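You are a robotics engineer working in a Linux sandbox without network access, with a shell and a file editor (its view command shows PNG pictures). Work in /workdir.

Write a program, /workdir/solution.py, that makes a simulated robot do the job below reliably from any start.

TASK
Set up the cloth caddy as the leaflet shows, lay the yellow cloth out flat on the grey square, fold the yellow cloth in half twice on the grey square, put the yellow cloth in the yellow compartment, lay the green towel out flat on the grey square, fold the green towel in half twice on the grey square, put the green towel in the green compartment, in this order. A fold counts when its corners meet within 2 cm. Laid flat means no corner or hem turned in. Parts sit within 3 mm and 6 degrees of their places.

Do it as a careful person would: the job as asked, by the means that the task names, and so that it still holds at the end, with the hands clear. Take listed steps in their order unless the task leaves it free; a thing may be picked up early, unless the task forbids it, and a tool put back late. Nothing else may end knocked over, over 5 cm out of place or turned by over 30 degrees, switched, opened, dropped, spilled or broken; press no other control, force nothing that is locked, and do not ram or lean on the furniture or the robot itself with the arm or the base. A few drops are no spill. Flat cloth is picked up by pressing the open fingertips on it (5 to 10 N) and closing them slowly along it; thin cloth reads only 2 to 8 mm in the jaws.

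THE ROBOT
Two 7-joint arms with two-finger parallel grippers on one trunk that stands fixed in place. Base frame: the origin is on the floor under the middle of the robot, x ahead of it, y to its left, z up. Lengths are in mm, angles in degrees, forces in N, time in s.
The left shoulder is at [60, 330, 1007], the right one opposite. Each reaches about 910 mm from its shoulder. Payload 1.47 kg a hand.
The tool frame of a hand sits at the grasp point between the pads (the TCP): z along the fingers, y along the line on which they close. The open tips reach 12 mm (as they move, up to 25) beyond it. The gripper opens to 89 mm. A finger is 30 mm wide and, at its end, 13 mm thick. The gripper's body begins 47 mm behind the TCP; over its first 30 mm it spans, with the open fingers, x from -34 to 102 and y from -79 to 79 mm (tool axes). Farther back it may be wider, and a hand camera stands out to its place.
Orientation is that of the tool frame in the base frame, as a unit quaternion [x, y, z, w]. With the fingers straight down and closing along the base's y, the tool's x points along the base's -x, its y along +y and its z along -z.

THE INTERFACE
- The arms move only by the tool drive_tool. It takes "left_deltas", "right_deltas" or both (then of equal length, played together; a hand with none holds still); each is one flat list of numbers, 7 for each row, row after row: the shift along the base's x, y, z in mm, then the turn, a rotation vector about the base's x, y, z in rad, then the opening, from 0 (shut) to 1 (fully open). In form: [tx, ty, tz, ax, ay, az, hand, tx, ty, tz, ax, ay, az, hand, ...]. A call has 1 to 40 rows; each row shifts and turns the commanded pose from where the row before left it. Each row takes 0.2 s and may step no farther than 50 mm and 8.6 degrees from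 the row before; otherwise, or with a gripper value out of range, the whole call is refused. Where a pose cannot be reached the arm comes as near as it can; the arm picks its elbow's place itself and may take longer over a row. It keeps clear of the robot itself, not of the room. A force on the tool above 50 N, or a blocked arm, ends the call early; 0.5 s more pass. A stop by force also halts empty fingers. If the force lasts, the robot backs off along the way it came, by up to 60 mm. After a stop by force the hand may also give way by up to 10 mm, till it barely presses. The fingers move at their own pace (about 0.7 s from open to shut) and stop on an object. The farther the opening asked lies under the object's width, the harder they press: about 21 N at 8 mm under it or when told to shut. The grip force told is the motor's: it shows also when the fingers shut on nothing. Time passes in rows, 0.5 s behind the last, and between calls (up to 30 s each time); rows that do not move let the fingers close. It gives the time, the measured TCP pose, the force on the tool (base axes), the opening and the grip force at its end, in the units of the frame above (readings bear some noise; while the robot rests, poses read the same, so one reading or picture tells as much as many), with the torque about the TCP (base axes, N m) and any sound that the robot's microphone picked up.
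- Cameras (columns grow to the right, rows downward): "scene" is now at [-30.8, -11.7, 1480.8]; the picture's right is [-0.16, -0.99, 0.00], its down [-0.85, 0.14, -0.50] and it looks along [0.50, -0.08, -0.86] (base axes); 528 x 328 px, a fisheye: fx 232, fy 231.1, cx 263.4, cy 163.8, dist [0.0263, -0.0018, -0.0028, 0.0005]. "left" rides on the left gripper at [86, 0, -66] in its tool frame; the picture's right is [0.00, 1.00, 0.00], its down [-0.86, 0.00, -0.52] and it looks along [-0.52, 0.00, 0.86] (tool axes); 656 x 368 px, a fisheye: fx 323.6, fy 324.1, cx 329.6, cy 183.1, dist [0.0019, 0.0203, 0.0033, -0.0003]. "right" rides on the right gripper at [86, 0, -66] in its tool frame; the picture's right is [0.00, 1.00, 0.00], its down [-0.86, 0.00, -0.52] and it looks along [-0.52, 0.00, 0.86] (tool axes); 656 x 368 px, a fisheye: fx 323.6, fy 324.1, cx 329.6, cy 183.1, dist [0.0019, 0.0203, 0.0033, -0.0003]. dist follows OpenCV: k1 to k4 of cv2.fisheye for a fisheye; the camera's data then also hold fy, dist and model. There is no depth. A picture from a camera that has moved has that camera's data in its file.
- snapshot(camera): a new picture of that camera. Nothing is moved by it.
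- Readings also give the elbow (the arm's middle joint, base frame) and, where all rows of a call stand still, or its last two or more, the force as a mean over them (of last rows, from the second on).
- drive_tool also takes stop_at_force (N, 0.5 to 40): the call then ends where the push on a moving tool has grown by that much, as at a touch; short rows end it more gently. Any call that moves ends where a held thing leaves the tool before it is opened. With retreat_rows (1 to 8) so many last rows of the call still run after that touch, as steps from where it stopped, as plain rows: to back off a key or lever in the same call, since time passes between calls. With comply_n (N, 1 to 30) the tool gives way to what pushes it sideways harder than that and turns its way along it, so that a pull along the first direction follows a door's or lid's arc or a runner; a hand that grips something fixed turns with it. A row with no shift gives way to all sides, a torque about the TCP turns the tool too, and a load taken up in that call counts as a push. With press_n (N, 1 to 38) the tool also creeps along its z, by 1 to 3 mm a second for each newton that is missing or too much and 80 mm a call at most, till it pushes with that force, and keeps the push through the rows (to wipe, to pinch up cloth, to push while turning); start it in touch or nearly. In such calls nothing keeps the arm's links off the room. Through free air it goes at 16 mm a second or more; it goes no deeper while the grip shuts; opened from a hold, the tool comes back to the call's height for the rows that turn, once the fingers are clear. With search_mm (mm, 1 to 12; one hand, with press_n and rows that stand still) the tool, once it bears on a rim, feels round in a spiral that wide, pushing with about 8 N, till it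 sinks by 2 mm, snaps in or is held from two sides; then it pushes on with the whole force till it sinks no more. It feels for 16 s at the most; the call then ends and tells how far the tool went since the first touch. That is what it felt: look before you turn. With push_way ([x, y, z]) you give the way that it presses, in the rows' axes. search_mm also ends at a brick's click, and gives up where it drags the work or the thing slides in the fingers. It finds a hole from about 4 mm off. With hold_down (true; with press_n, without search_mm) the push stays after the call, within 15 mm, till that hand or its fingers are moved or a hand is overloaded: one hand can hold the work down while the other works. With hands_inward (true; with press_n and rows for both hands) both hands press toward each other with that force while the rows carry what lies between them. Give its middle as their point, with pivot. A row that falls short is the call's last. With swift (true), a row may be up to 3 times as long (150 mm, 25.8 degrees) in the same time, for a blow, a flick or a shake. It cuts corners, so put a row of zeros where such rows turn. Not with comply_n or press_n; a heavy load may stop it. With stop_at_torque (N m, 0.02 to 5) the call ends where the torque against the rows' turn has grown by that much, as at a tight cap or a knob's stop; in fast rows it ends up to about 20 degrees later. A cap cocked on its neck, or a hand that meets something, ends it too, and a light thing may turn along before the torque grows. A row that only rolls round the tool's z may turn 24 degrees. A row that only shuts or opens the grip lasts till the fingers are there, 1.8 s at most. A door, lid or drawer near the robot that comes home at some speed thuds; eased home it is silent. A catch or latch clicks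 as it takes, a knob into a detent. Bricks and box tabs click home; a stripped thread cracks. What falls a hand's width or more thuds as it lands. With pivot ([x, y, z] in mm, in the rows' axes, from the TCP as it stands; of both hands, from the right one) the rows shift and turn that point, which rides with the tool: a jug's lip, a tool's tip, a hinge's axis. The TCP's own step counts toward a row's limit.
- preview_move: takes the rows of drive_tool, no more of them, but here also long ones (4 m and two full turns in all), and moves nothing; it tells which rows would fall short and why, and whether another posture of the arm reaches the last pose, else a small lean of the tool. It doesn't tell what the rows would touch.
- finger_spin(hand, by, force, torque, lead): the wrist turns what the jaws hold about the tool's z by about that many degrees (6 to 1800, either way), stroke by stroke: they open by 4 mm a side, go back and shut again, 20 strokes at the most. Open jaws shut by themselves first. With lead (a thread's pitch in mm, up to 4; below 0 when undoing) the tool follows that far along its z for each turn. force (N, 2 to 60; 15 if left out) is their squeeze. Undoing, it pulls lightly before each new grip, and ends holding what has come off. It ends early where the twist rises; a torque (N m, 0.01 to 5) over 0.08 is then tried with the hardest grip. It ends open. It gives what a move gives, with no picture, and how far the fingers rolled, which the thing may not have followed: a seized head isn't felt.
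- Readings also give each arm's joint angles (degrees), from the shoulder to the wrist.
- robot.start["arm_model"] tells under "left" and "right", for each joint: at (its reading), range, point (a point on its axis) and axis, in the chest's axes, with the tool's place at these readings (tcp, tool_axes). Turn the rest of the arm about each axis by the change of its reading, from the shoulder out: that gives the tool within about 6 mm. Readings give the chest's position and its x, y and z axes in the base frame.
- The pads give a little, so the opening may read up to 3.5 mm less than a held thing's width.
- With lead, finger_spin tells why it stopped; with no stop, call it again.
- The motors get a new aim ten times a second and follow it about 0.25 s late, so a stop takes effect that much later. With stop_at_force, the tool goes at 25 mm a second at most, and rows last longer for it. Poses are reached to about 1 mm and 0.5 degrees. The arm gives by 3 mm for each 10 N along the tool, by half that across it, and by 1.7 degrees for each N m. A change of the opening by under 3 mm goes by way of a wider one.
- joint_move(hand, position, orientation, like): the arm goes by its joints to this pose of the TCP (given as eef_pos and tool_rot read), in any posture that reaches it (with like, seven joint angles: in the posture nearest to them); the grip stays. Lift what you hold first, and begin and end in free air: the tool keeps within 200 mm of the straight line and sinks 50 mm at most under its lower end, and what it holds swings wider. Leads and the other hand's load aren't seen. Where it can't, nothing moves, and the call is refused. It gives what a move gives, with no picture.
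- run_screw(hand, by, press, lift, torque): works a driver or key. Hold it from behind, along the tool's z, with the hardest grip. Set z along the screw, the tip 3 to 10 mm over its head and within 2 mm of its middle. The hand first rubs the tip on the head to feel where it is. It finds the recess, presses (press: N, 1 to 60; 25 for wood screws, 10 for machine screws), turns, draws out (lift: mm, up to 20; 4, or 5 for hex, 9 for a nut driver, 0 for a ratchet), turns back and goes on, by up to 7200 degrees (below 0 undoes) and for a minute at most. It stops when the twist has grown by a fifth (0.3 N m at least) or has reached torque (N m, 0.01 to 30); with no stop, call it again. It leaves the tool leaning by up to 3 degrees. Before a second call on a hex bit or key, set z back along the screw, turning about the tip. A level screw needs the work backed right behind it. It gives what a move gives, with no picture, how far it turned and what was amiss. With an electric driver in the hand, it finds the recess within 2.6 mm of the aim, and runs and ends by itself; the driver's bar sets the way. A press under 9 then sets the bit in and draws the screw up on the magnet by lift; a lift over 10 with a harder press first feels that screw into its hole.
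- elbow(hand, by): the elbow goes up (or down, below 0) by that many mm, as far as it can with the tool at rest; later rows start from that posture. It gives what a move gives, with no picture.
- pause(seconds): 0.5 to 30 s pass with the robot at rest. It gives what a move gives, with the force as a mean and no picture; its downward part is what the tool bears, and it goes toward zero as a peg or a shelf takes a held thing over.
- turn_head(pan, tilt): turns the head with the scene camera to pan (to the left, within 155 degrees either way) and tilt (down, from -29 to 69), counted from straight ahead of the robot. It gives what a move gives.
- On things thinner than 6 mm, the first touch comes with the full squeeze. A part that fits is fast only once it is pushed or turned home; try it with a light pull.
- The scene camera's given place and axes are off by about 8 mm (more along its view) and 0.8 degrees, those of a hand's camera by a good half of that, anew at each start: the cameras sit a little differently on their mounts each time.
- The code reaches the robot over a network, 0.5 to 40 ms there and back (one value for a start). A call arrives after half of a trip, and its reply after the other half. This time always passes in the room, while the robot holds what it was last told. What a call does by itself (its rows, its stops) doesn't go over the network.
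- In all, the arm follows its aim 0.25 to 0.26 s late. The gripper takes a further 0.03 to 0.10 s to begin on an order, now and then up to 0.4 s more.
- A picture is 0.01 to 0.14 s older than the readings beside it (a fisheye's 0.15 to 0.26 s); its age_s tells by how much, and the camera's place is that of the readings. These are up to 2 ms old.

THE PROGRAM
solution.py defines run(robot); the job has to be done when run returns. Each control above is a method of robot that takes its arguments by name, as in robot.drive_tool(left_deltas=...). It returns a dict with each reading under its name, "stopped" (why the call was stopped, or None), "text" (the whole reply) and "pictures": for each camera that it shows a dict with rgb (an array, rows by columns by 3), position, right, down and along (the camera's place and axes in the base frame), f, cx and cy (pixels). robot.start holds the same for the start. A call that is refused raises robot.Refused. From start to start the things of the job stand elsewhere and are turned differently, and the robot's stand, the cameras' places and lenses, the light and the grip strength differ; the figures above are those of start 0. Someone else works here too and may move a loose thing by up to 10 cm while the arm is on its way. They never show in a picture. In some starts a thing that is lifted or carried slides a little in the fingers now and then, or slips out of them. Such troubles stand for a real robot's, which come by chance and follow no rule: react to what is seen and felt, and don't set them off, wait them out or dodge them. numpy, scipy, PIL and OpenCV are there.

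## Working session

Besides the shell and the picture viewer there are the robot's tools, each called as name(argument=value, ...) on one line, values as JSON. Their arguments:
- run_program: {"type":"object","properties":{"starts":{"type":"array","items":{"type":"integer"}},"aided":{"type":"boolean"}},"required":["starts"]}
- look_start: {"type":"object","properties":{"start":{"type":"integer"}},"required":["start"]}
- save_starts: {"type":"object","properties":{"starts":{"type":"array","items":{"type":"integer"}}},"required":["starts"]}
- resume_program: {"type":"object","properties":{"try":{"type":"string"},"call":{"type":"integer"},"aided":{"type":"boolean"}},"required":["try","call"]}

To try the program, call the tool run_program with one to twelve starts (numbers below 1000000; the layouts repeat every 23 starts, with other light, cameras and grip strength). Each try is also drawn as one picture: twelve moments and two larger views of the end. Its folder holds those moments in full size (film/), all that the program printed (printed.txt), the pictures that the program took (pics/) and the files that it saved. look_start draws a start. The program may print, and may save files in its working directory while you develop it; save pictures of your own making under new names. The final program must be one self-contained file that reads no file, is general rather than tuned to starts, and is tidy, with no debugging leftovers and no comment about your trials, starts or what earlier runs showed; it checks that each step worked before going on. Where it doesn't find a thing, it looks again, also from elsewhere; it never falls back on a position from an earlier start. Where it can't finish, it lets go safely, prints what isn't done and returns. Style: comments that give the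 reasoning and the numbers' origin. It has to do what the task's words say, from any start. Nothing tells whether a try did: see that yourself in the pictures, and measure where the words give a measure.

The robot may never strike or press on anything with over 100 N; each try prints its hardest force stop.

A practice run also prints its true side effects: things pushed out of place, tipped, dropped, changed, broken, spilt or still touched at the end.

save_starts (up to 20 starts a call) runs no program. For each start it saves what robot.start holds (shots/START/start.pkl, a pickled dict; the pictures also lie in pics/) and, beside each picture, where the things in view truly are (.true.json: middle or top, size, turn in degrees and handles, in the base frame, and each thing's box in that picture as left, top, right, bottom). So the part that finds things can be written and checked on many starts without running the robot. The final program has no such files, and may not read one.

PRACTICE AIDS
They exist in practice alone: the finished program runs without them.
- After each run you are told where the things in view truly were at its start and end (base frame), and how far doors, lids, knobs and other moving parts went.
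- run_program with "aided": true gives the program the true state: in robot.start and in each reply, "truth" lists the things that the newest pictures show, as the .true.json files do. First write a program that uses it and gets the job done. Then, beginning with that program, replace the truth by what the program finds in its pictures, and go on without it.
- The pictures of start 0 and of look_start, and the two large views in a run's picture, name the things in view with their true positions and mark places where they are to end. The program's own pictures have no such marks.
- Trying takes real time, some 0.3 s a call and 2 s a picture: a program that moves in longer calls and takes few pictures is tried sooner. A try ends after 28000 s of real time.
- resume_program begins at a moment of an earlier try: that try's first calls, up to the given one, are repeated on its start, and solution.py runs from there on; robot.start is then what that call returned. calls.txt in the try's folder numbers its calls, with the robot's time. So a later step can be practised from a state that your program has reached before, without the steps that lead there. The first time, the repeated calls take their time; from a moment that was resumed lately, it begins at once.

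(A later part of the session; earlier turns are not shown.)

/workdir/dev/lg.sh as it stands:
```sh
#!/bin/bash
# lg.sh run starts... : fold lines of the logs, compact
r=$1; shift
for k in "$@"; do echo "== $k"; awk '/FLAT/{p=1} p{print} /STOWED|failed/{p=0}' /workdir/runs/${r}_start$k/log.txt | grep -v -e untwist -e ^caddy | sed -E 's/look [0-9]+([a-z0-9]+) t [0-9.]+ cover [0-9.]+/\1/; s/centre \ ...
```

```bash
cd /workdir/src; cat p4_cloth.py
```

```text
# ---------------------------------------------------------------- the cloths in pictures

CLOTH = 275                                 # the side of either cloth, measured in the pictures
THICK = {'yellow': 2.3, 'green': 4.5}       # what one layer reads when pinched, that is doubled and squeezed
PINCH = {'yellow': 46, 'green': 54}         # the least opening that gathers a safe ridge; the towel is stiffer
SCOOP = {'yellow': 62, 'green': 46}         # the opening that gets a safe hold on a pack's spine; the thin one yields more
SLANT = 50                                  # the bearing across the cloth when it is folded once


def outline_of(mask, grid):
    """Points 1 mm apart round the mask, counterclockwise."""
    line = max(cv2.findContours(mask.astype(np.uint8), cv2.RETR_EXTERNAL, cv2.CHAIN_APPROX_NONE)[0], key=cv2.contourArea)
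    points = grid.xy(line[:, 0])
    if cross(points, np.roll(points, -1, 0)).sum() < 0:
        points = points[::-1]
    points = ndi.gaussian_filter1d(points, 1.0, axis=0, mode='wrap')
    points = np.vstack([points, points[:1]])
    run = np.r_[0, np.cumsum(norm(np.diff(points, axis=0)))]
    return np.stack([np.interp(np.arange(run[-1]), run, xy) for xy in points.T], 1)


def line_through(points):
    """A point on the best line, its direction from the first point on, and the scatter about it."""
    middle = points.mean(0)
    _, spread, axes = np.linalg.svd(points - middle, full_matrices=False)
    return middle, axes[0] * np.sign(axes[0] @ (points[-1] - points[0])), spread[1] / np.sqrt(len(points))


@dataclass
class Corner:
    tip: np.ndarray
    inward: np.ndarray
    index: int          # along the outline
    doubt: float        # about 2 for a true corner of the cloth, 8 for a mere bulge
    angle: float = 0


def corners_of(outline, leg=26):
    """Where the outline bends sharply. A true corner is square and pointed and has straight legs."""
    before, after = np.roll(outline, 10, 0) - outline, np.roll(outline, -10, 0) - outline
    bend = 180 - np.degrees(np.arctan2(cross(after, before), (before * after).sum(1))) % 360
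    corners = []
    for i in np.flatnonzero((bend > 40) & (bend == ndi.maximum_filter1d(bend, 17, mode='wrap'))):
        (p, d, rough), (q, e, rough_too) = (line_through(outline.take(i + way * np.arange(4, leg), 0, mode='wrap')) for way in (-1, 1))
        angle = (bearing(d) - bearing(e)) % 360
        if 25 < angle < 150:
            tip = p + d * cross(q - p, e) / cross(d, e)
            blunt = norm(outline - tip).min()
            corners.append(Corner(tip, unit(d + e), i, abs(angle - 90) / 15 + blunt / 1.2 + max(rough, rough_too) / 0.4, angle))
    return corners


class Shape:
    """What a picture from above shows of a cloth whose edges lie at height z."""

    def __init__(self, view, grid, mask, z):
        self.outline = outline_of(mask, grid)
        self.centre, self.cover = grid.middle(mask), mask.sum() / CLOTH ** 2
        # The outermost points: far left, far right, near right and near left.
        self.turn = wrap(oblong(self.outline)[3], 90)
        self.quad = np.array([self.outline[np.argmax(self.outline @ heading(self.turn + way))] for way in (45, -45, -135, 135)])
        self.sides = norm(self.quad - np.roll(self.quad, -1, 0))
        self.fill = mask.sum() / cv2.contourArea(self.quad.astype(np.float32))
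        # A hem or fold lying on the cloth shows as a sharp step in brightness, of some 4 % a mm.
        light = np.log(cv2.GaussianBlur(view.plan(view.rgb[..., 1], grid, z).astype(np.float32), (0, 0), 1.2) + 8)
        steps = np.hypot(ndi.sobel(light, 0), ndi.sobel(light, 1)) / 8 * ndi.binary_erosion(mask, iterations=5)
        self.seams = (steps > 0.04).sum()
        self.corners = corners_of(self.outline)
        for corner in self.corners:
            near = norm(grid.points - corner.tip - 22 * corner.inward) < 26
            corner.doubt += abs(corner.angle - 90) / 15 + np.clip((np.sort(steps[near])[-40] - 0.018) * 60, 0, 2.5)
        for p in cv2.approxPolyDP(cv2.convexHull(self.outline.astype(np.float32)), 7, True)[:, 0]:
            if all(norm(corner.tip - p) > 30 for corner in self.corners):
                self.corners.append(self.bulge(np.argmin(norm(self.outline - p))))
        self.image, self.grid, self.mask = view.plan(view.rgb, grid, z), grid, mask  #D

    def bulge(self, i):
        along = self.outline[(i + 18) % len(self.outline)] - self.outline[i - 18]
        return Corner(self.outline[i], unit(vec(-along[1], along[0])), i, 8)

    def edge(self, p, way):
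        """Where the line from p along way leaves the cloth."""
        near = np.abs(cross(self.outline - p, way)) < 1.5
        return p + way * ((self.outline[near] - p) @ way).max()

    def side(self, way):
        """The middle of the edge that faces about the bearing way, and the bearing that it truly faces."""
        ends = [self.outline[np.argmax(self.outline @ heading(way + turn))] for turn in (-45, 45)]
        way += wrap(bearing(ends[1] - ends[0]) - 90 - way)
        return self.edge(np.mean(ends, 0), heading(way)), way

    def blunt(self):
        """The outermost points that are no true corners."""
        return [p for p in self.quad if not any(norm(corner.tip - p) < 10 and 60 < corner.angle < 108 for corner in self.corners)]

    def flat(self):
        """A corner turned in leaves a blunt one, and a hem turned in takes 4 % or more of the area."""
        return not self.blunt() and self.cover > 0.965 and 0.96 < self.fill < 1.06 and self.sides.min() > 0.93 * CLOTH and self.seams < 400

    def save(self, tag, marks={}):  #D
        im = self.image[..., ::-1].copy(); px = lambda p: tuple(int(x) for x in ((self.grid.centre - p[:2]) / self.grid.mm + self.grid.half)[::-1])  #D
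        for p in self.outline[::4]: im[px(p)[::-1]] = (255, 0, 0)  #D
        for c in self.corners: cv2.circle(im, px(c.tip), 3, (0, 0, 255), 1); cv2.putText(im, '%.1f/%d' % (c.doubt, c.angle), (px(c.tip)[0] + 6, px(c.tip)[1] - 6), 0, 0.42, (255, 255, 255), 1)  #D
        for h, p in marks.items(): cv2.putText(im, h[0].upper(), (px(p)[0] - 5, px(p)[1] + 5), 0, 0.6, (255, 0, 255), 2)  #D
        self.tag = tag; cv2.imwrite(f'top{tag}.png', im)  #D


# ---------------------------------------------------------------- handling a cloth

def leaning_to_reach(hand, p, yaw):
    """Beyond 695 from the shoulder, each degree of lean gains some 4 mm."""
    return attitude(yaw, np.clip((radius(hand, p) - 695) / 4, 0, 40), azimuth(hand, p))


def within_wrist(hand, p, yaw):
    middle = 180 + azimuth(hand, p)
    return np.clip(yaw, middle - 165, middle + 165)


def clearance(places):
    """How far each hand's place is from the other's arm, seen from above."""
    gaps = []
    for hand in BOTH:
        arm, other = places[hand][:2] - SHOULDER[hand], places[OTHER[hand]][:2] - SHOULDER[hand]
        gaps.append(norm(other - arm * np.clip(other @ arm / (arm @ arm), 0, 1)))
    return min(gaps)


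def facing(hand, across=90):
    """For hands only 100 apart along the bearing across: each leans away from the other, its camera outside."""
    yaw = across + 180 * (hand == L)
    return attitude(yaw, 11, yaw)


def side_by_side(middle, width, across=90, lean=0):
    return {hand: (middle + SIDE[hand] * at(heading(across), 0) * width / 2, facing(hand, across) + attitude(0, lean, 0)) for hand in BOTH}


class Cloth:
    """One cloth on its way from its heap to its compartment."""

    def __init__(self, arms, colour, square, caddy):
        self.arms, self.colour, self.square, self.caddy = arms, colour, square, caddy
        self.jaw, self.thick = PINCH[colour], THICK[colour]
        self.place = None       # where it should be now
        self.spent = []         # the sides (+1 far, -1 near) at which the last spreads let go of it
        self.tag = ''; self.cap = 1e9  #D

    # -- looking

    def patches(self, view, grid, z):
        """The patches of its colour, largest first, without the caddy's floor and the leaflet behind."""
        mask = view.plan(view.colourness(self.colour), grid, z) > 0.5
        found = [blob for blob in grid.blobs(mask, 5000, 1.3 * CLOTH ** 2)
                 if grid.middle(blob)[0] < self.square[0] + 270 and not self.caddy.covers(grid.middle(blob))]
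        return sorted(found, key=lambda blob: -blob.sum())

    def view_of(self, p, height):
        # From a little nearer than p, so that the open fingers hide nothing of a flat cloth.
        hand = min(BOTH, key=lambda hand: radius(hand, p))
        short = max(0, radius(hand, p) - 680)
        view = self.arms.look(hand, p - (25, 0) - short * heading(azimuth(hand, p)), height, 180, np.degrees(short / height))
        for hand in BOTH:
            self.arms.untwist(hand)
        return view

    def look(self, layers=1):
        def guesses():
            if self.place is not None:
                yield self.place
            for scene in scene_views(self.arms):
                grid = Grid(self.square, (330, 750), 3)
                yield from (grid.middle(blob) for blob in self.patches(scene, grid, 15)[:3])

        z = self.thick * (layers - 0.5)
        for guess in guesses():
            for _ in range(3):
                view, grid = self.view_of(guess, 410 if layers < 4 else 330), Grid(guess, 270)
                found = self.patches(view, grid, z)
                if not found:
                    break
                shape = Shape(view, grid, ndi.binary_fill_holes(found[0]), z)
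                if norm(shape.centre - guess) < 70:
                    self.place = shape.centre
                    shape.save(f'{self.arms.shots:03d}{self.tag}'); log('look', shape.tag, 't', self.arms.last['time'], 'cover', shape.cover, 'centre', shape.centre, 'sides', shape.sides, 'fill', shape.fill, 'seams', shape.seams, 'oblong', vec(*oblong(shape.outline)[1:]))  #D
                    return shape
                guess = shape.centre
        raise Failed(f'the {self.colour} cloth was not found on the table')

    def on_square(self, shape):
        return np.abs(shape.outline - self.square).max() < SQUARE

    # -- pinching and letting go

    def pinch(self, poses, jaw, force=7, layers=1):
        """Presses the open fingers on the cloth at {hand: (p, a)}, closes them slowly and lifts a little."""
        arms = self.arms

        def at_height(z):
            # A leaning finger, 30 wide, touches with its corner first.
            return {hand: (*tips_at(at(p, z + 15 * np.sin(np.radians(norm(a[1:])))), a), jaw) for hand, (p, a) in poses.items()}

        arms.path([at_height(90), at_height(9 + 1.5 * self.thick * (layers - 1))])
        arms.path([at_height(-10)], stop_at_force=3)
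        arms.jaw.update(dict.fromkeys(poses, 0))
        widths = (*[jaw] * 3 * (len(poses) - 1), *np.arange(jaw - 9, 8, -11.5), 0, 0)
        arms.rows(dict.fromkeys(poses, [[0] * 6 + [width / FULL_OPENING] for width in widths]), press_n=force, push_way=[0, 0, -1])
        stopped = arms.last['stopped']
        o = [arms.opening(hand) for hand in poses]; z = [arms.place(hand)[2] for hand in poses]; f = [arms.last[hand + '_ft_force'][2] for hand in poses]  #D
        arms.lift_off(poses, 10, force)
        log('  pinch', *poses, jaw, 'z', np.array(z), np.array([arms.place(hand)[2] for hand in poses]), 'f', f, 'open', o, [arms.opening(hand) for hand in poses])  #D
        return not stopped and all(arms.holds(hand) for hand in poses)

    def corner_pose(self, hand, corner, jaw, ridge=0, twist=0):
        """Where and how to pinch a corner, with both fingers just inside its two hems.

        ridge is the wanted angle of the gathered ridge to the corner's middle line, and twist the
        turn that the hand is to make afterwards. They give way to the arm's reach and the wrist's stop.
        """
        inward, choices = bearing(corner.inward), []
        for angle in range(-45, 46, 15):
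            p = corner.tip + sum(heading(inward + k) * max(16, 3 + (jaw / 2 + 6) * abs(np.sin(np.radians(angle - k)))) for k in (-45, 45))
            if not corner.angle:
                p = corner.tip + 36 * corner.inward
            out = azimuth(hand, p) + wrap(inward + angle - azimuth(hand, p), 180)
            lean = lean_to_reach(hand, p, out)      # only along the ridge, or one finger would not touch
            for flip in (0, 180):
                wound = wrap(inward + angle + flip - azimuth(hand, p) - 180)
                now, later = abs(wound), abs(wound + twist)
                cost = abs(angle - ridge) / 15 + lean / 5 + max(now, later) / 200 + max(0, now - 150) / 3 + max(0, later - 150) / 8
                choices.append((cost, p, attitude(azimuth(hand, p) + 180 + np.clip(wound, -168, 168), min(lean, 32), out)))
        return min(choices, key=lambda choice: choice[0])[1:]

    def hover(self, p, a, jaw):
        return (*tips_at(at(p, 90), a), jaw)

    def seen_again(self, hand, corner, within):
        """The corner as the hand's camera now shows it, since it may have moved; None if it is gone."""
        view, grid = self.arms.view(hand), Grid(corner.tip, within + 40)
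        mask = view.plan(view.colourness(self.colour), grid, 2) > 0.5
        if mask.sum() < 500:
            return None
        same = [c for c in corners_of(outline_of(mask, grid), 22) if norm(c.tip - corner.tip) < within and c.inward @ corner.inward > 0.6]
        if same and corner.angle:
            return min(same, key=lambda c: norm(c.tip - corner.tip) + 4 * c.doubt)
        return corner if mask[norm(grid.points - corner.tip - 32 * corner.inward) < 5].any() else None

    def take_corner(self, hand, corner, within=45, **wishes):
        """Returns the corner as it was taken, or None."""
        for jaw in self.jaw + vec(0, 5, 10):
            self.arms.move(hand, *self.hover(*self.corner_pose(hand, corner, jaw, **wishes), jaw), wait=1)
            corner = self.seen_again(hand, corner, within)
            if corner is None or self.pinch({hand: self.corner_pose(hand, corner, jaw, **wishes)}, jaw):
                return corner
        return None

    def let_go(self, hands):
        self.arms.grip(hands, 40)
        self.arms.rise(hands, 110)

    def unpinch(self, shifts, jaw):
        """The pinch run backwards, which smooths the ridge out again, while each hand moves by its shift."""
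        arms = self.arms
        rows = {hand: [[0] * 7] * 5 + [[*shift / 4, 0, 0, 0, 0, width / FULL_OPENING]
                                       for width in np.linspace(max(arms.opening(hand) + 6, 14), jaw, 4)]
                for hand, shift in shifts.items()}
        arms.jaw.update(dict.fromkeys(shifts, jaw))
        arms.rows(rows, press_n=4, push_way=[0, 0, -1])
        arms.lift_off(shifts, 110, 4)

    def trail(self, hand, yaw):
        """Lifts the cloth clear and lays it down in a trail across the square, which brings out corners."""
        arms, side = self.arms, SIDE[hand]

        def pose(y, z, lean, way):
            return {hand: (at(self.square + (-45, side * y), z), attitude(yaw, lean, -side * way))}

        first = at(0.7 * arms.p[hand][:2] + 0.3 * (self.square - (45, 0)), 300)
        arms.path([{hand: (first, attitude(yaw, 20, azimuth(hand, first)))}, pose(-60, 390, 30, 70), pose(-135, 385, 40, 70)])
        if arms.holds(hand):
            arms.path([pose(-80, 320, 40, 70), pose(20, 215, 30, 80), pose(140, 70, 30, 80), pose(220, 36, 20, 90)], step=45)
        self.let_go([hand])
        self.place = self.square + (-45, side * 60)

    def put_down(self):
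        """Frees both hands after a step that went wrong, without letting the cloth fall."""
        arms = self.arms
        holding = [hand for hand in BOTH if arms.holds(hand)]
        if not holding or arms.p[holding[0]][2] < 100:
            return self.let_go(BOTH)
        spare = OTHER[holding[0]]
        arms.path([{spare: (None, None, 54)}, {spare: PARK[spare]}])
        self.trail(holding[0], 180)

    # -- laying it flat

    def best_pair(self, shape):
        """Two corners, one for each hand, that seem to be the ends of one hem, or None."""
        choices = []
        for left, right in permutations(shape.corners, 2):
            corners, apart, way = {L: left, R: right}, norm(left.tip - right.tip), unit(left.tip - right.tip)
            far = max(radius(hand, c.tip + 32 * c.inward) for hand, c in corners.items())
            if not 105 < apart < 1.17 * CLOTH or way[1] < -0.25 or far > 775:
                continue
            i, j = sorted((left.index, right.index))
            arcs = shape.outline[i:j], np.vstack([shape.outline[j:], shape.outline[:i]])
            crooked = min(np.abs(cross(arc - left.tip, way)).max() for arc in arcs)
            between = abs(wrap(bearing(left.inward) - bearing(right.inward)))
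            # Corners that were just let go are the likeliest to be creased: better take the other two.
            doubts = sorted(min(c.doubt + sum(self.spent) * np.clip((c.tip[0] - self.square[0]) / 100, -0.8, 0.8), 8.5) for c in (left, right))
            cost = (doubts[0] + 0.7 * doubts[1] + min(crooked / 9, 3) + abs(between - 90) / 22
                    + min(shape.cover, 1) * abs(apart - CLOTH) / 18 + max(0, far - 715) / 25 + 0.7 * (1 - way[1]))
            choices.append((cost, corners))
        cost, corners = min(choices, key=lambda choice: choice[0], default=(np.inf, None))
        return corners if cost < 17 else None

    def take_pair(self, corners, way):
        """Pinches both corners. Returns the yaws that will turn the hem between them square to the robot."""
        arms = self.arms
        turn = wrap(90 - bearing(corners[L].tip - corners[R].tip))

        def twist(hand, corner):
            return turn + np.clip(wrap(bearing(vec(-way, -SIDE[hand])) - bearing(corner.inward) - turn), -50, 50)

        wishes = {hand: dict(ridge=-SIDE[hand] * way * 45, twist=twist(hand, corners[hand])) for hand in BOTH}
        poses = {hand: self.corner_pose(hand, corners[hand], self.jaw, **wishes[hand]) for hand in BOTH}
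        right = poses[R][0]
        crowded = clearance({L: poses[L][0], R: right}) < 160     # the width of a hand
        arms.path([{L: self.hover(*poses[L], self.jaw), R: PARK[R] if crowded else self.hover(*poses[R], self.jaw)}])
        yaws = {}
        for hand in BOTH:
            corner = self.take_corner(hand, corners[hand], 85 if crowded and hand == R else 45, **wishes[hand])
            if corner is None:
                return None
            yaws[hand] = within_wrist(hand, self.square + (100 * way, 110 * SIDE[hand]), arms.a[hand][0] + twist(hand, corner))
            if crowded and hand == L:
                # The left hand swings its corner round the other one, till there is room for the right.
                arm = arms.p[L][:2] - right
                for part in np.linspace(0, 1, 11):
                    to = right + max(0.92 * norm(arm), 172) * heading(bearing(arm) + part * turn)
                    if clearance({L: to, R: right}) > 168:
                        break
                a = leaning_to_reach(L, to, arms.a[L][0] + part * twist(L, corner)) + attitude(0, 10, -90)
                arms.move(L, at(to, 60), a, step=25)
        return yaws

    def pulled_taut(self, waypoint, force=1.5):
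        """Parts the hands till the cloth between them is taut, and returns how far they are apart."""
        for hand in BOTH:
            self.arms.sync(hand)
        self.arms.path([waypoint], stop_at_force=force)
        return norm(self.arms.place(L) - self.arms.place(R))

    def spread(self, corners, heaped):
        """Hangs the cloth up by two corners and lays it on the square. False if it is still in the hands."""
        arms, spent, self.spent = self.arms, self.spent, []
        # The hem ends up at the side of the square where it is now, so that no hand turns far.
        way = 1 if cross(corners[L].inward + corners[R].inward, corners[L].tip - corners[R].tip) < 0 else -1
        yaws = self.take_pair(corners, way)
        if yaws is None:
            return False
        width = norm(arms.p[L] - arms.p[R])
        if heaped:
            # Pulled open low over the table first: if the corners are opposite ones, it stays spread out.
            along, middle = unit((arms.p[L] - arms.p[R])[:2]), (arms.p[L] + arms.p[R])[:2] / 2
            room = 160 - abs(along[0]) * CLOTH / 2
            middle = vec(np.clip(middle[0], self.square[0] - 20 - room, self.square[0] - 20 + room),
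                         max(middle[1], self.square[1] - 160 + along[1] * CLOTH / 2))

            def low(width):
                places = {hand: middle + SIDE[hand] * along * width / 2 for hand in BOTH}
                return {hand: (at(p, 75), leaning_to_reach(hand, p, arms.a[hand][0]) + attitude(0, 8, -90 * SIDE[hand]))
                        for hand, p in places.items()}

            arms.path([low(width)])
            width = self.pulled_taut(low(CLOTH), 2)
            log('  low', width)  #D
            if width > CLOTH - 6:
                arms.rise(BOTH, -35)
                return False

        def both(x, z, width, lean, apart):
            # Leaning apart at the top keeps the wrists clear of each other.
            return {hand: (at(self.square + (x, SIDE[hand] * width / 2), z),
                           attitude(yaws[hand], lean, 0) + attitude(0, apart, -90 * SIDE[hand])) for hand in BOTH}

        arms.path([{hand: (arms.p[hand] + 100 * UP,) for hand in BOTH}, both(-25, 340, min(width - 8, CLOTH - 50), 10, 15)])
        width = self.pulled_taut(both(-25, 340, CLOTH + 8, 10, 15)) - 5
        log('  way', way, 'stretched', width, arms.opening(L), arms.opening(R))  #D
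        if not (arms.holds(L) and arms.holds(R)) or width > CLOTH - 3:
            return False
        end, apart = way * (CLOTH / 2 - 14) - 8, np.clip((175 - width) / 3, 0, 15)

        def before_end(by, z, down=0):
            x = end - way * by
            return both(x, z, width, (1 - down) * max(15, (x + 105) / 9) + down * way * 12, (1 - down) * 12 + down * apart)

        # One swift swing out and back: the lower hem flies outward and lands, and the rest is drawn off it.
        arms.path([before_end(130, CLOTH + 58)], wait=3)
        swing = ((170, CLOTH + 58), (250, CLOTH + 53), (290, CLOTH + 28), (240, CLOTH - 42), (160, CLOTH - 132, 0.4),
                 (95, 68, 0.8), (60, 48, 1), (30, 42, 1), (0, 38, 1))
        arms.path([before_end(*point) for point in swing], step=140, turn=20, swift=True, wait=1)
        self.place, self.spent = self.square, [side for side in spent if side == way] + [way]
        if apart > 4 or max(arms.p[hand][2] for hand in BOTH) > 52:
            return False
        if way < 0:
            arms.path([both(end - 4, 35, width, 0, 0)], step=10)
        self.unpinch({hand: vec(0, 0.3 * SIDE[hand] * self.jaw) for hand in BOTH}, self.jaw + 2)
        return True

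    def pull_out(self, shape, outermost, count):
        """Takes one corner, to drag the cloth onto the square or, if it is there, to trail it out anew."""
        arms, self.spent = self.arms, []
        hand = L if shape.centre[1] > self.square[1] - 130 else R
        corners = shape.corners + [shape.bulge(i) for i in range(0, len(shape.outline), 25)]
        corners = [c for c in corners if radius(hand, c.tip + 32 * c.inward) < 775]
        if not corners:
            raise Failed(f'the {self.colour} cloth is out of reach')
        # Corners near the table's front edge, which is 40 short of the square's, come last.
        corner = min(corners, key=lambda c: (0 if outermost else c.doubt) - norm(c.tip - shape.centre) / 200
                     + 20 * (c.tip[0] < self.square[0] - 185) + max(0, radius(hand, c.tip + 32 * c.inward) - 755) / 3)
        shape.save(shape.tag, {hand: corner.tip + 32 * corner.inward})  #D
        arms.path([{OTHER[hand]: PARK[OTHER[hand]]}])
        if self.take_corner(hand, corner) is None:
            self.let_go([hand])
        elif self.astray(shape):
            self.tag = '_d'  #D
            to = self.square + (-15, 10) + 125 * unit(self.square - (35, 0) - shape.centre)
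            yaw = arms.a[hand][0] + np.clip(wrap(bearing(shape.centre - to) - bearing(corner.inward)), -60, 60)
            a = leaning_to_reach(hand, to, within_wrist(hand, to, yaw))
            arms.path([{hand: (arms.p[hand] + 15 * UP,)}, {hand: (at(to, 45), a)}], step=35)
            self.let_go([hand])
            self.place = to + 110 * unit(shape.centre - to)
        else:
            self.tag = '_t'  #D
            self.trail(hand, 180 + SIDE[hand] * (60, -30, 90)[count % 3])

    def roll_out(self, shape, corner):
        """A small corner tucked under is too light to fall open. Slid inward under the fingertips, it unrolls."""
        arms = self.arms
        tip, way = shape.edge(oblong(shape.outline)[0], unit(corner - shape.centre)), bearing(corner - shape.centre)
        hand = min(BOTH, key=lambda hand: radius(hand, tip))
        a = attitude(easy_yaw(hand, tip, way, 90))
        a = leaning_to_reach(hand, tip, a[0])
        low = 15 * np.sin(np.radians(norm(a[1:])))

        def closeup(tag):  #D
            b = attitude(within_wrist(hand, tip, easy_yaw(hand, tip, way + 180)), 12, way + 180)  #D
            arms.path([{OTHER[hand]: PARK[OTHER[hand]], hand: (at(tip + 70 * heading(way), 200) - rotation(b).apply(CAMERA), b, FULL_OPENING)}, {hand: (at(tip + 70 * heading(way), 105) - rotation(b).apply(CAMERA), b)}], wait=3)  #D
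            cv2.imwrite(f'peek{arms.shots:03d}{tag}.png', arms.view(hand).rgb[..., ::-1]); arms.rise([hand], 100)  #D
        closeup('knot')  #D
        arms.path([{hand: self.hover(tip, a, 0), OTHER[hand]: PARK[OTHER[hand]]}])
        # The flap is some 16 deep, so it takes 32 to unroll it. The way back smooths the slack out.
        for start, end in ((3, -35), (-38, -3)):
            p = tip + start * heading(way)
            arms.move(hand, *tips_at(at(p, low + 22), a))
            arms.move(hand, *tips_at(at(p, -8), a), stop_at_force=3)
            arms.move(hand, arms.p[hand] + at((end - start) * heading(way), 0), step=5, press_n=5, push_way=[0, 0, -1])
            log('  rolled', hand, arms.last[hand + '_ft_force'])  #D
            arms.lift_off([hand], 20, 5)
            if start > 0: cv2.imwrite(f'peek{arms.shots:03d}inknot.png', arms.view(hand).rgb[..., ::-1])  #D
        arms.rise([hand], 90)
        closeup('unknot')  #D

    def astray(self, shape):
        return np.any(np.abs(shape.centre - self.square) > (115, 130))

    def lay_flat(self, shape=None):
        covers = []
        for count in range(25):
            shape = shape or self.look()
            if shape.flat() and self.on_square(shape):
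                log('FLAT', self.colour, self.arms.last['time'])  #D
                return shape
            if self.arms.last['time'] > self.cap: break  #D
            covers.append(shape.cover)
            # A corner that is still under after a good spread will not fall out by itself.
            if len(covers) > 1 and min(covers[-2:]) > 0.94 and len(shape.blunt()) == 1 and shape.seams < 400 and not self.astray(shape):
                self.tag = '_k'  #D
                self.roll_out(shape, shape.blunt()[0])
                covers, shape = [0], None
                continue
            stuck = len(covers) > 2 and max(covers[-3:]) < 0.66 and covers[-1] < covers[-3] + 0.08
            pair = None if stuck or self.astray(shape) else self.best_pair(shape)
            if pair:
                shape.save(shape.tag, {h: c.tip + 32 * c.inward for h, c in pair.items()}); self.tag = '_s'  #D
                if not self.spread(pair, shape.cover < 0.7):
                    self.tag = '_x'  #D
                    self.put_down()
            else:
                self.pull_out(shape, stuck, count)
                covers = [] if stuck else covers
            shape = None
        raise Failed(f'the {self.colour} cloth could not be laid flat')
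```

```bash
cd /workdir/src; cat p2_vision.py m_caddy.py m_cloth.py ../dev/xs.py
```

```text
# ---------------------------------------------------------------- pictures

class View:
    """A picture with its fisheye camera; mount corrects the camera's place (mm) and axes (degrees)."""

    def __init__(self, picture, level, mount):
        self.picture, self.rgb = picture, np.asarray(picture['rgb'])
        axes = Rot.from_matrix(np.array([picture['right'], picture['down'], picture['along']], float).T)
        self.eye = np.array(picture['position']) - level * UP + axes.apply(mount[:3])
        self.axes = (axes * Rot.from_rotvec(np.radians(mount[3:]))).as_matrix()
        self.focal, self.centre = vec(picture['f'], picture['fy']), vec(picture['cx'], picture['cy'])

    def bend(self, angle):
        return angle * np.polyval([*self.picture['dist'][::-1], 1], angle * angle)

    def project(self, points):
        q = (points - self.eye) @ self.axes
        r = norm(q[..., :2]) + 1e-9
        angle = np.minimum(np.arctan2(r, q[..., 2]), 1.7)   # the lens model holds only in front
        return q[..., :2] * (self.bend(angle) / r)[..., None] * self.focal + self.centre

    def ray(self, pixels):
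        d = (pixels - self.centre) / self.focal
        angle = r = norm(d) + 1e-9
        for _ in range(6):
            angle = angle - (self.bend(angle) - r)
        return np.concatenate([d * (np.sin(angle) / r)[..., None], np.cos(angle)[..., None]], -1) @ self.axes.T

    def onto(self, pixels, z):
        """Where the pixels' rays meet the height z, as x and y."""
        d = self.ray(pixels)
        return (self.eye + d * ((z - self.eye[2]) / d[..., 2])[..., None])[..., :2]

    def shows(self, pixels):
        return np.all((pixels > 4) & (pixels < np.array(self.rgb.shape[1::-1]) - 5), -1)

    def sample(self, image, xy, z):
        pixels = self.project(np.dstack([xy, np.full(xy.shape[:2], z)])).astype(np.float32)
        return cv2.remap(image, pixels[..., 0], pixels[..., 1], cv2.INTER_LINEAR)

    def plan(self, image, grid, z):
        """The image as seen straight from above, true to scale for things at height z."""
        return self.sample(image, grid.points, z)

    def whiteness(self):
        """Brightness, less twice the colour: high for the square, the caddy and the divider."""
        rgb = self.rgb.astype(np.float32)
        return np.maximum(2 * rgb.min(-1) - rgb.max(-1), 0)

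    def chroma(self, colour):
        """Mixes in proportion across an edge, so it places edges well; but it varies with the light."""
        r, g, b = np.moveaxis(self.rgb.astype(np.float32), -1, 0)
        return (r + g) / 2 - b if colour == 'yellow' else g - (r + b) / 2

    def colourness(self, colour):
        """About 1 on the colour and 0 off it, in light or shade: ratios, scaled by the cloths' own."""
        r, g, b = np.moveaxis(cv2.GaussianBlur(self.rgb, (0, 0), 0.7).astype(np.float32), -1, 0)
        if colour == 'yellow':
            return np.where((g > 0.62 * r) & (r > 0.95 * g), (np.minimum(r, 1.2 * g) - b) / (r + 12), 0) / 0.8
        return (g - np.maximum(r, 0.9 * b)) / (g + 10) / 0.42

    def edge(self, image, starts, z, way, reach):
        """The pixels where the image falls most steeply along way, within reach of each start."""
        t = np.arange(-reach, reach + 0.1, 0.25)
        profiles = self.sample(image, starts[:, None] + t[:, None] * way, z)
        fall = -ndi.gaussian_filter1d(profiles, 3, axis=1, order=1, mode='nearest')
        k, each = np.clip(fall.argmax(1), 1, len(t) - 2), np.arange(len(starts))
        before, peak, after = fall[each, k - 1], fall[each, k], fall[each, k + 1]
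        shift = t[k] + 0.125 * (before - after) / np.minimum(before - 2 * peak + after, -1e-6)
        pixels = self.project(np.c_[starts + shift[:, None] * way, np.full(len(starts), z)])
        peak *= self.shows(pixels) & (np.abs(shift) < reach - 1)
        return pixels[peak > 0.55 * max(np.percentile(peak, 90), 2 * np.median(np.abs(fall)))]


class Grid:
    """The places of a plan's pixels: up is +x, left is +y."""

    def __init__(self, centre, half, mm=1.0):
        self.centre, self.mm = centre[:2], mm
        self.half = np.round(np.broadcast_to(half, 2) / mm).astype(int)
        rows, columns = np.indices(2 * self.half + 1)
        self.points = self.xy(np.dstack([columns, rows]))

    def xy(self, pixels):
        return self.centre - (pixels[..., ::-1] - self.half) * self.mm

    def blobs(self, mask, least, most=np.inf):
        """The mask's connected parts with an area (mm2) in that range, each as a mask."""
        labels, _ = ndi.label(mask)
        areas = np.bincount(labels.ravel()) * self.mm ** 2
        return [labels == k for k in range(1, len(areas)) if least < areas[k] < most]

    def middle(self, mask):
        return self.points[mask].mean(0)


def oblong(points):
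    """The smallest rectangle round the points: its middle, length, width and bearing."""
    middle, (a, b), angle = cv2.minAreaRect(points.astype(np.float32))
    return vec(*middle), max(a, b), min(a, b), angle + 90 * (b > a)


# ---------------------------------------------------------------- the square, and the cameras' mounts

SQUARE = 175    # half the grey square's side, as measured in the pictures


def spot_square(view, near, reach):
    """The middle of the square: the place that is bright just inside all four sides, dark outside."""
    grid = Grid(near, np.add(reach, SQUARE + 30), 2.5)
    plan = np.log(view.plan(view.whiteness(), grid, 0) + 10)
    slack = view.eye[2] / 40    # an uncalibrated camera's errors grow with its distance
    inner, outer, band = (int(mm / grid.mm) for mm in (SQUARE - slack, SQUARE + slack, 1.6 * SQUARE))
    contrasts = []
    for axis in (0, 1):
        bands = ndi.uniform_filter1d(ndi.uniform_filter1d(plan, 4, axis), band, 1 - axis)
        contrasts += [np.roll(bands, way * inner, axis) - np.roll(bands, way * outer, axis) for way in (1, -1)]
    score = np.min(contrasts, 0) + np.mean(contrasts, 0)
    score[np.any(np.abs(grid.points - near) > reach, -1)] = 0
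    return grid.points.reshape(-1, 2)[score.argmax()] if score.max() > 0.6 else None


def fit_mounts(pictures, centre, level):
    """Finds the hand cameras' mounting errors, such that all pictures show one and the same square.

    The unknowns: the square's x, y, turn and half side, then six for each camera.
    """
    def view(x, hand, picture):
        return View(picture, level, x[4:10] if hand == L else x[10:])

    def misses(x):
        out = [(view(x, hand, picture).onto(pixels, 0) - x[:2]) @ heading(x[2] + side) - x[3]
               for hand, picture, side, pixels in seen]
        # A weak pull toward no error, at about three times the errors that the description gives.
        return np.r_[np.concatenate(out), x[4:] / np.tile([12, 12, 12, 1.5, 1.5, 1.5], 2)]

    x = np.r_[centre, 0, SQUARE, np.zeros(12)]
    for reach in (22, 6, 3):
        seen = []
        for hand, picture in pictures:
            v = view(x, hand, picture)
            for side in (0, 90, 180, 270):
                out, along = heading(x[2] + side), heading(x[2] + side + 90)
                starts = x[:2] + out * x[3] + np.linspace(-160, 160, 33)[:, None] * along
                seen.append((hand, picture, side, v.edge(v.whiteness(), starts, 0, out, reach)))
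        fit = least_squares(misses, x, loss='cauchy', f_scale=reach / 6, x_scale='jac')
        x = fit.x
    log('mounts', np.round(x, 2).tolist(), np.median(np.abs(fit.fun)), len(fit.fun))  #D
    return x, np.median(np.abs(fit.fun))


def scene_views(arms):
    """Pictures of the whole table with the hands out of the way, the head turned anew for each."""
    arms.path([PARK], wait=2)
    yield arms.view('scene')
    for pan in (0, -25, 25):
        arms.robot.turn_head(pan=pan, tilt=55)
        arms.robot.pause(seconds=0.5)
        yield arms.view('scene')


def survey(arms):
    """Finds the square and the table's height, and calibrates the hand cameras on the square."""
    for scene in scene_views(arms):
        square = spot_square(scene, vec(600, 0), (250, 450))
        if square is not None:
            square = spot_square(arms.look(L, square, 440), square, 50)
        if square is None:
            continue
        arms.path([PARK])
        arms.level += arms.feel(R, at(square - (60, 60), 0), attitude(200), 4)
        log('level', arms.level)  #D
        for hand in BOTH:
            arms.sync(hand)
        # High and low, slanted and turned both ways: so each error shows differently.
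        poses = ((-140, 140, 140, 0, 0), (-40, 60, 330, 65, -22), (110, 140, 230, 0, -22), (0, 0, 440, 0, 0), (-60, 90, 330, -80, -10))
        pictures = [(hand, arms.look(hand, square + (x, SIDE[hand] * y), z, 180 + SIDE[hand] * turn, lean).picture)
                    for hand in (R, L) for x, y, z, turn, lean in poses[hand == L:]]
        x, miss = fit_mounts(pictures, square, arms.level)
        if miss < 0.8:
            arms.mount.update({L: x[4:10], R: x[10:]})
            return x[:2]
    raise Failed('the grey square was not found')


def run(robot):
    arms = Arms(robot)
    try:
        square = survey(arms); log('square', square, 't', arms.last['time'])
        caddy = find_caddy(arms)
        caddy = set_divider(arms, caddy); log('DIVIDER done', arms.last['time'])
        for colour in END:
            caddy = set_peg(arms, colour, caddy, square); log('PEG done', colour, arms.last['time'])
    except Failed as e:
        log('FAILED', e); print('FAILED', e)
    arms.look(R, caddy.point(0, -110), 300, 90)
    log([(n, t.get('centre'), t.get('tilt'), t.get('yaw'), t.get('foot_top_z')) for n, t in arms.truth.items() if 'peg' in n or n in ('divider', 'cloth caddy')])


def run(robot):
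    arms = Arms(robot); k = int(np.argmin(norm(np.array(XS[:12]) + 0.5 - robot.start['left_eef_pos'][:2])))
    square = survey(arms); caddy = find_caddy(arms)
    for n, colour in enumerate(END):
        cloth = Cloth(arms, colour, square, caddy); cloth.cap = arms.last['time'] + 330
        try: shape = cloth.lay_flat()
        except Failed:
            shape = cloth.look(); log('FLAT not quite', shape.cover)
            if shape.cover < 0.93: return
        if not cloth.fold_once(shape): log('fold1 failed'); cloth.put_down(); return
        cloth.tag = 'fold1'; shape = cloth.look(2)
        fold = dict(release=k % 3, jaw=(36, 46)[k // 3 % 2] + 10 * n); log('VARIANT', fold, cloth.neat(shape, 2))
        if not cloth.fold_again(shape, **fold): log('fold2 failed'); cloth.put_down(); return
        cloth.tag = 'fold2'; shape = cloth.look(4); cloth.neat(shape, 4); cloth.peek(shape, 'corner')
        how = (SCOOP[colour], 1.5 * cloth.thick, False) if k % 2 else (54, 2.5 * cloth.thick, True)
        log('STOWED', how, cloth.stow(shape, *how))

XS = [[442, 135], [531, 92], [383, 81], [457, 69], [453, 92], [440, 141], [384, 72], [438, 149], [380, 92], [481, 114], [388, 48], [453, 90], [384, 72], [454, 88], [440, 142], [434, 160], [423, 187], [363, 146], [444, 127], [456, 78], [438, 146], [452, 95], [457, 68]]
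```

```bash
cd /workdir; dev/lg.sh 027 0 1 2 3 4 5 6 7 8 9 10 11; python3 dev/t12.py both fold2 027:0,1,2,3,4,5,6,7,8,9,10,11
```

```text
== 0
 yellow 143.1 fold1 fill 1.03 neat [-1.7, -2.8] 0.98 VARIANT {'release': 0, 'jaw': 36} True bears 2.99 off -0.59 [-1.4, -1.8, 7.9] bears 2.23 off -0.34 [0.0, -0.8, 8.0] scoop 36 open 3.3 3.3 over 3.3 fold2 fill 1.1 neat [3.7, -1.3] 0.95 bears 5.75 off -0.78 [-0.6, -2.4, 7.4] bears 4.73 off -0.93 [-1.7, -3.5, 8.8] bears 3.53 off -0.58 [0.2, -3.8, 7.9] bears 2.77 off -0.2 [0.5, -1.7, 9.4] scoop 54 open 12.8 11.7 laid 11.5 stowed [-101.7, -66.0] [66.7, 140.8] STOWED (54, 5.75, True) False 
 green 306.4 fold1 fill 1.02 neat [-2.4, -3.0] 0.96 VARIANT {'release': 0, 'jaw': 46} True bears 5.85 off 0.85 [-0.4, -0.7, 6.6] bears 6.95 off -0.21 [-2.0, -0.9, 8.0] scoop 46 open 11.5 10.5 over 9.1 fold2 fill 1.09 neat [-0.0, -6.5] 0.95 bears 11.25 off 1.16 [-1.4, -0.4, 6.2] bears 12.55 off 0.68 [-1.0, -0.9, 8.1] bears 13.44 off 0.09 [-0.8, 0.2, 9.0] scoop 54 open 20.3 19.5 laid 18.9 stowed [-67.1, -66.1] [65.4, 75.5] STOWED (54, 11.25, True) True 
== 1
 not quite 0.99 fold1 fill 1.04 neat [-3.7, -4.0] 0.99 VARIANT {'release': 1, 'jaw': 36} True bears 2.99 off -0.17 [-3.2, -2.2, 8.5] scoop 36 open 3.6 3.6 over 3.1 fold2 fill 1.12 neat [16.0, 0.2] 0.9 bears 3.45 off 0.41 [-1.6, -0.7, 8.4] scoop 62 open 5.0 4.3 laid 4.3 stowed [-66.0, -64.0] [64.0, 70.0] STOWED (62, 3.4499999999999997, False) True 
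 green 567.9 fold1 fill 1.02 neat [-2.8, -3.5] 0.96 VARIANT {'release': 1, 'jaw': 46} True bears 5.85 off 0.41 [-1.8, -0.8, 7.9] scoop 46 open 12.9 12.8 over 12.6 fold2 fill 1.06 neat [0.8, -7.9] 0.94 bears 6.75 off 0.7 [-1.4, 0.5, 7.7] scoop 46 open 17.8 17.2 laid 16.5 stowed [-75.0, -64.0] [64.0, 75.0] STOWED (46, 6.75, False) True 
== 2
 yellow 227.8 fold1 fill 1.04 neat [-3.7, -2.9] 0.99 VARIANT {'release': 2, 'jaw': 36} True bears 2.99 off -0.47 [-2.5, -1.5, 8.5] scoop 36 open 3.1 3.1 over 3.1 fold2 fill 1.1 neat [12.4, -1.9] 0.85 bears 5.75 off -0.58 [-4.0, -2.2, 9.6] bears 5.0 off -0.5 [-1.0, -3.7, 9.7] bears 4.35 off -0.35 [1.2, -0.2, 9.5] scoop 54 open 3.5 3.5 laid 3.5 stowed [-76.0, -68.0] [67.0, 78.0] STOWED (54, 5.75, True) True 
 green 379.4 fold1 fill 1.04 neat [-2.1, -4.2] 0.97 VARIANT {'release': 2, 'jaw': 46} True bears 5.85 off 0.96 [-0.7, 0.4, 6.1] bears 7.1 off 0.03 [-0.3, 0.8, 8.8] scoop 46 open 12.9 12.0 over 12.4 fold2 fill 1.07 neat [1.6, -7.8] 0.95 bears 11.25 off 1.32 [0.5, -1.0, 4.9] bears 12.55 off 0.59 [0.1, 0.6, 9.5] bears 13.32 off 0.1 [0.5, 2.2, 9.1] scoop 54 open 10.5 9.6 laid 9.6 stowed [-72.0, -66.0] [66.0, 76.0] STOWED (54, 11.25, True) True 
== 3
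 yellow 133.8 fold1 fill 1.04 neat [2.1, -3.6] 0.98 VARIANT {'release': 0, 'jaw': 46} True bears 2.99 off -0.1 [-1.4, -1.1, 7.7] scoop 46 open 8.8 8.4 over 5.5 fold2 fill 1.05 neat [0.1, -4.0] 0.97 bears 3.45 off 0.2 [-2.6, -1.7, 10.3] scoop 62 open 12.5 11.6 laid 12.0 stowed [-67.0, -66.0] [66.0, 84.0] STOWED (62, 3.4499999999999997, False) True 
 green 288.3 fold1 fill 1.03 neat [-0.7, -5.3] 0.97 VARIANT {'release': 0, 'jaw': 56} True bears 5.85 off 0.85 [-0.9, -1.7, 6.5] bears 6.96 off 0.15 [0.4, -0.4, 8.4] scoop 56 open 11.6 10.1 over 9.5 fold2 fill 1.08 neat [1.6, -7.3] 0.95 bears 6.75 off 0.93 [-0.1, 0.5, 6.4] scoop 46 open 14.0 9.9 laid 10.4 stowed [-67.0, -67.0] [65.0, 73.0] STOWED (46, 6.75, False) True 
== 4
 yellow 149.8 fold1 fill 1.04 neat [-1.8, -3.8] 0.98 VARIANT {'release': 1, 'jaw': 46} True bears 2.99 off -0.13 [-1.4, -1.9, 7.4] scoop 46 open 6.7 6.2 over 5.8 fold2 fill 1.05 neat [-2.2, -4.5] 0.98 bears 5.75 off -0.8 [-1.4, -1.8, 7.5] bears 4.71 off -0.68 [-1.5, -3.4, 10.2] bears 3.83 off -0.52 [1.2, -2.6, 9.3] bears 3.15 off -0.55 [-0.7, -1.6, 9.4] scoop 54 open 6.2 4.6 laid 4.6 stowed [-71.9, -66.1] [67.1, 80.0] STOWED (54, 5.75, True) True 
 green 310.7 fold1 fill 1.04 neat [-2.9, -5.5] 0.97 VARIANT {'release': 1, 'jaw': 56} True bears 5.85 off 0.54 [-2.7, -0.9, 7.7] bears 6.56 off 0.27 [-0.9, -2.3, 8.4] scoop 56 open 11.3 9.2 over 8.9 
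== 5
 yellow 166.5 fold1 fill 1.03 neat [-4.5, -3.3] 0.98 VARIANT {'release': 2, 'jaw': 46} True bears 2.99 off -0.33 [-3.1, -3.7, 7.5] scoop 46 open 7.5 7.5 over 7.1 fold2 fill 1.09 neat [-1.6, -4.1] 0.99 bears 3.45 off 0.38 [-1.3, -1.4, 6.5] scoop 62 open 7.0 3.1 laid 3.1 stowed [-71.0, -78.0] [65.0, 71.0] STOWED (62, 3.4499999999999997, False) True 
 green 360.9 fold1 fill 1.05 neat [-4.9, -3.2] 0.97 VARIANT {'release': 2, 'jaw': 56} True bears 5.85 off 0.68 [-1.2, -0.1, 6.6] bears 6.74 off 0.51 [0.1, -0.9, 7.6] bears 7.4 off -0.17 [0.2, -1.6, 8.6] scoop 56 open 12.0 9.3 over 8.4 fold2 fill 1.08 neat [-3.2, -7.8] 0.96 bears 6.75 off 1.0 [-0.8, -0.3, 6.5] scoop 46 open 13.4 13.4 laid 12.6 stowed [-73.0, -74.0] [66.0, 80.0] STOWED (46, 6.75, False) True 
== 6
 yellow 312.5 fold1 fill 1.05 neat [-0.6, -3.7] 0.99 VARIANT {'release': 0, 'jaw': 36} True bears 2.99 off -0.39 [-2.2, -1.3, 8.3] scoop 36 open 5.0 5.0 over 5.1 fold2 fill 1.07 neat [-2.4, -19.8] 0.98 bears 5.75 off -0.18 [-2.5, -2.8, 7.6] scoop 54 open 12.0 11.3 laid 4.4 stowed [-67.1, -66.1] [67.0, 77.0] STOWED (54, 5.75, True) True 
 green 459.5 fold1 fill 1.03 neat [-1.6, -4.7] 0.97 VARIANT {'release': 0, 'jaw': 46} True bears 5.85 off 0.96 [-0.7, -0.4, 6.1] bears 7.1 off -0.12 [0.3, 2.3, 9.0] scoop 46 open 12.2 11.2 over 10.8 fold2 fill 1.08 neat [1.4, -6.6] 0.94 bears 11.25 off 0.94 [-1.1, 0.1, 5.7] bears 12.47 off 0.6 [-2.0, -1.4, 9.4] bears 13.25 off 0.28 [-1.7, -3.4, 9.0] scoop 54 open 10.4 10.0 laid 10.0 stowed [-73.0, -66.1] [66.1, 75.0] STOWED (54, 11.25, True) True 
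== 7
 yellow 262.4 fold1 fill 1.08 neat [0.9, -3.1] 0.97 VARIANT {'release': 1, 'jaw': 36} True bears 2.99 off -0.32 [-3.0, -3.5, 9.4] scoop 36 open 3.7 2.6 over 2.6 fold2 fill 1.1 neat [1.9, 0.2] 0.93 bears 3.45 off 0.23 [-2.7, -1.3, 9.4] scoop 62 open 6.4 4.0 laid 4.0 stowed [-67.1, -67.1] [66.1, 69.0] STOWED (62, 3.4499999999999997, False) True 
 green 413.0 fold1 fill 1.03 neat [-3.0, -2.9] 0.96 VARIANT {'release': 1, 'jaw': 46} True bears 5.85 off 0.86 [0.7, 1.1, 7.1] bears 6.97 off 0.11 [-2.1, -0.9, 8.8] scoop 46 open 10.7 9.3 over 8.2 fold2 fill 1.09 neat [1.1, -8.6] 0.96 bears 6.75 off 0.85 [-1.4, -1.0, 5.5] scoop 46 open 12.2 9.5 laid 9.8 stowed [-67.1, -67.1] [65.1, 74.9] STOWED (46, 6.75, False) True 
== 8
 yellow 290.8 fold1 fill 1.12 neat [0.4, -4.9] 0.97 VARIANT {'release': 2, 'jaw': 36} True bears 2.99 off -0.05 [-2.1, -1.8, 8.3] scoop 36 open 3.3 2.7 over 3.2 fold2 fill 1.1 neat [-1.9, -5.3] 0.88 bears 5.75 off -0.22 [-1.7, -2.8, 9.2] scoop 54 open 7.8 4.8 laid 5.2 stowed [-66.1, -65.0] [66.1, 81.0] STOWED (54, 5.75, True) True 
 green 449.2 fold1 fill 1.03 neat [-2.8, -3.6] 0.97 VARIANT {'release': 2, 'jaw': 46} True bears 5.85 off 1.11 [-0.1, -1.8, 7.5] bears 7.15 off 0.03 [-3.1, -3.2, 9.4] scoop 46 open 10.3 10.0 over 8.9 fold2 fill 1.07 neat [0.7, -9.0] 0.96 bears 11.25 off 1.26 [-0.1, -1.1, 5.9] bears 12.55 off 0.62 [-0.7, -1.1, 8.7] bears 13.35 off 0.18 [-2.6, -2.0, 9.3] scoop 54 open 10.4 10.4 laid 9.9 stowed [-69.1, -64.9] [65.9, 74.1] STOWED (54, 11.25, True) True 
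== 9
 yellow 181.8 fold1 fill 1.05 neat [-0.5, -3.9] 0.98 VARIANT {'release': 0, 'jaw': 46} True bears 2.99 off -0.25 [-1.6, -1.7, 8.7] scoop 46 open 11.0 11.0 over 10.4 fold2 fill 1.07 neat [-0.8, -1.8] 0.98 bears 3.45 off 0.01 [-2.3, -1.7, 8.5] scoop 62 open 13.0 12.8 laid 4.4 stowed [-66.2, -66.1] [66.3, 78.2] STOWED (62, 3.4499999999999997, False) True 
 green 328.9 fold1 fill 1.03 neat [-0.5, -6.7] 0.97 VARIANT {'release': 0, 'jaw': 56} True bears 5.85 off 0.83 [-0.4, -1.0, 8.0] bears 6.92 off 0.13 [0.9, 0.6, 9.1] scoop 56 open 10.4 9.7 over 9.4 fold2 fill 1.11 neat [5.1, -12.4] 0.83 bears 6.75 off 0.93 [-1.1, -1.2, 6.1] scoop 46 open 11.3 10.7 laid 8.7 stowed [-66.3, -65.2] [72.1, 74.2] STOWED (46, 6.75, False) True 
== 10
 yellow 145.3 fold1 fill 1.04 neat [2.6, -2.8] 0.98 VARIANT {'release': 1, 'jaw': 46} True bears 2.99 off -0.25 [-1.2, -1.6, 7.2] scoop 46 open 7.0 6.4 over 5.8 fold2 fill 1.04 neat [0.7, -0.9] 0.95 bears 5.75 off -0.78 [-0.9, -3.4, 8.6] bears 4.74 off -1.08 [0.2, -2.0, 8.0] bears 3.44 off -0.47 [-1.5, -3.1, 9.5] scoop 54 open 12.2 11.8 laid 11.7 stowed [-66.0, -66.0] [67.0, 140.0] STOWED (54, 5.75, True) False 
 green 309.1 fold1 fill 1.03 neat [-1.6, -7.1] 0.97 VARIANT {'release': 1, 'jaw': 56} True bears 5.85 off 0.23 [-3.4, -1.2, 8.5] scoop 56 open 12.7 9.1 over 8.4 
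== 11
 yellow 273.9 fold1 fill 1.05 neat [-1.1, -3.5] 0.98 VARIANT {'release': 2, 'jaw': 46} True bears 2.99 off -0.35 [-3.4, -1.5, 8.5] scoop 46 open 8.0 8.0 over 6.0 fold2 fill 1.08 neat [-3.6, -3.9] 0.98 bears 3.45 off 0.27 [-1.2, -1.8, 8.5] scoop 62 open 7.6 3.5 laid 3.5 stowed [-66.0, -66.0] [66.0, 77.0] STOWED (62, 3.4499999999999997, False) True 
 green 435.4 fold1 fill 1.05 neat [1.7, -4.2] 0.96 VARIANT {'release': 2, 'jaw': 56} True bears 5.85 off 0.96 [-1.3, -0.3, 6.4] bears 7.1 off 0.27 [-1.2, -0.1, 8.0] scoop 56 open 11.9 10.0 over 8.8 fold2 fill 1.08 neat [3.3, -8.8] 0.95 bears 6.75 off 0.95 [-0.8, -1.0, 5.6] scoop 46 open 10.5 10.1 laid 9.4 stowed [-66.0, -66.0] [75.0, 78.0] STOWED (46, 6.75, False) True 
```

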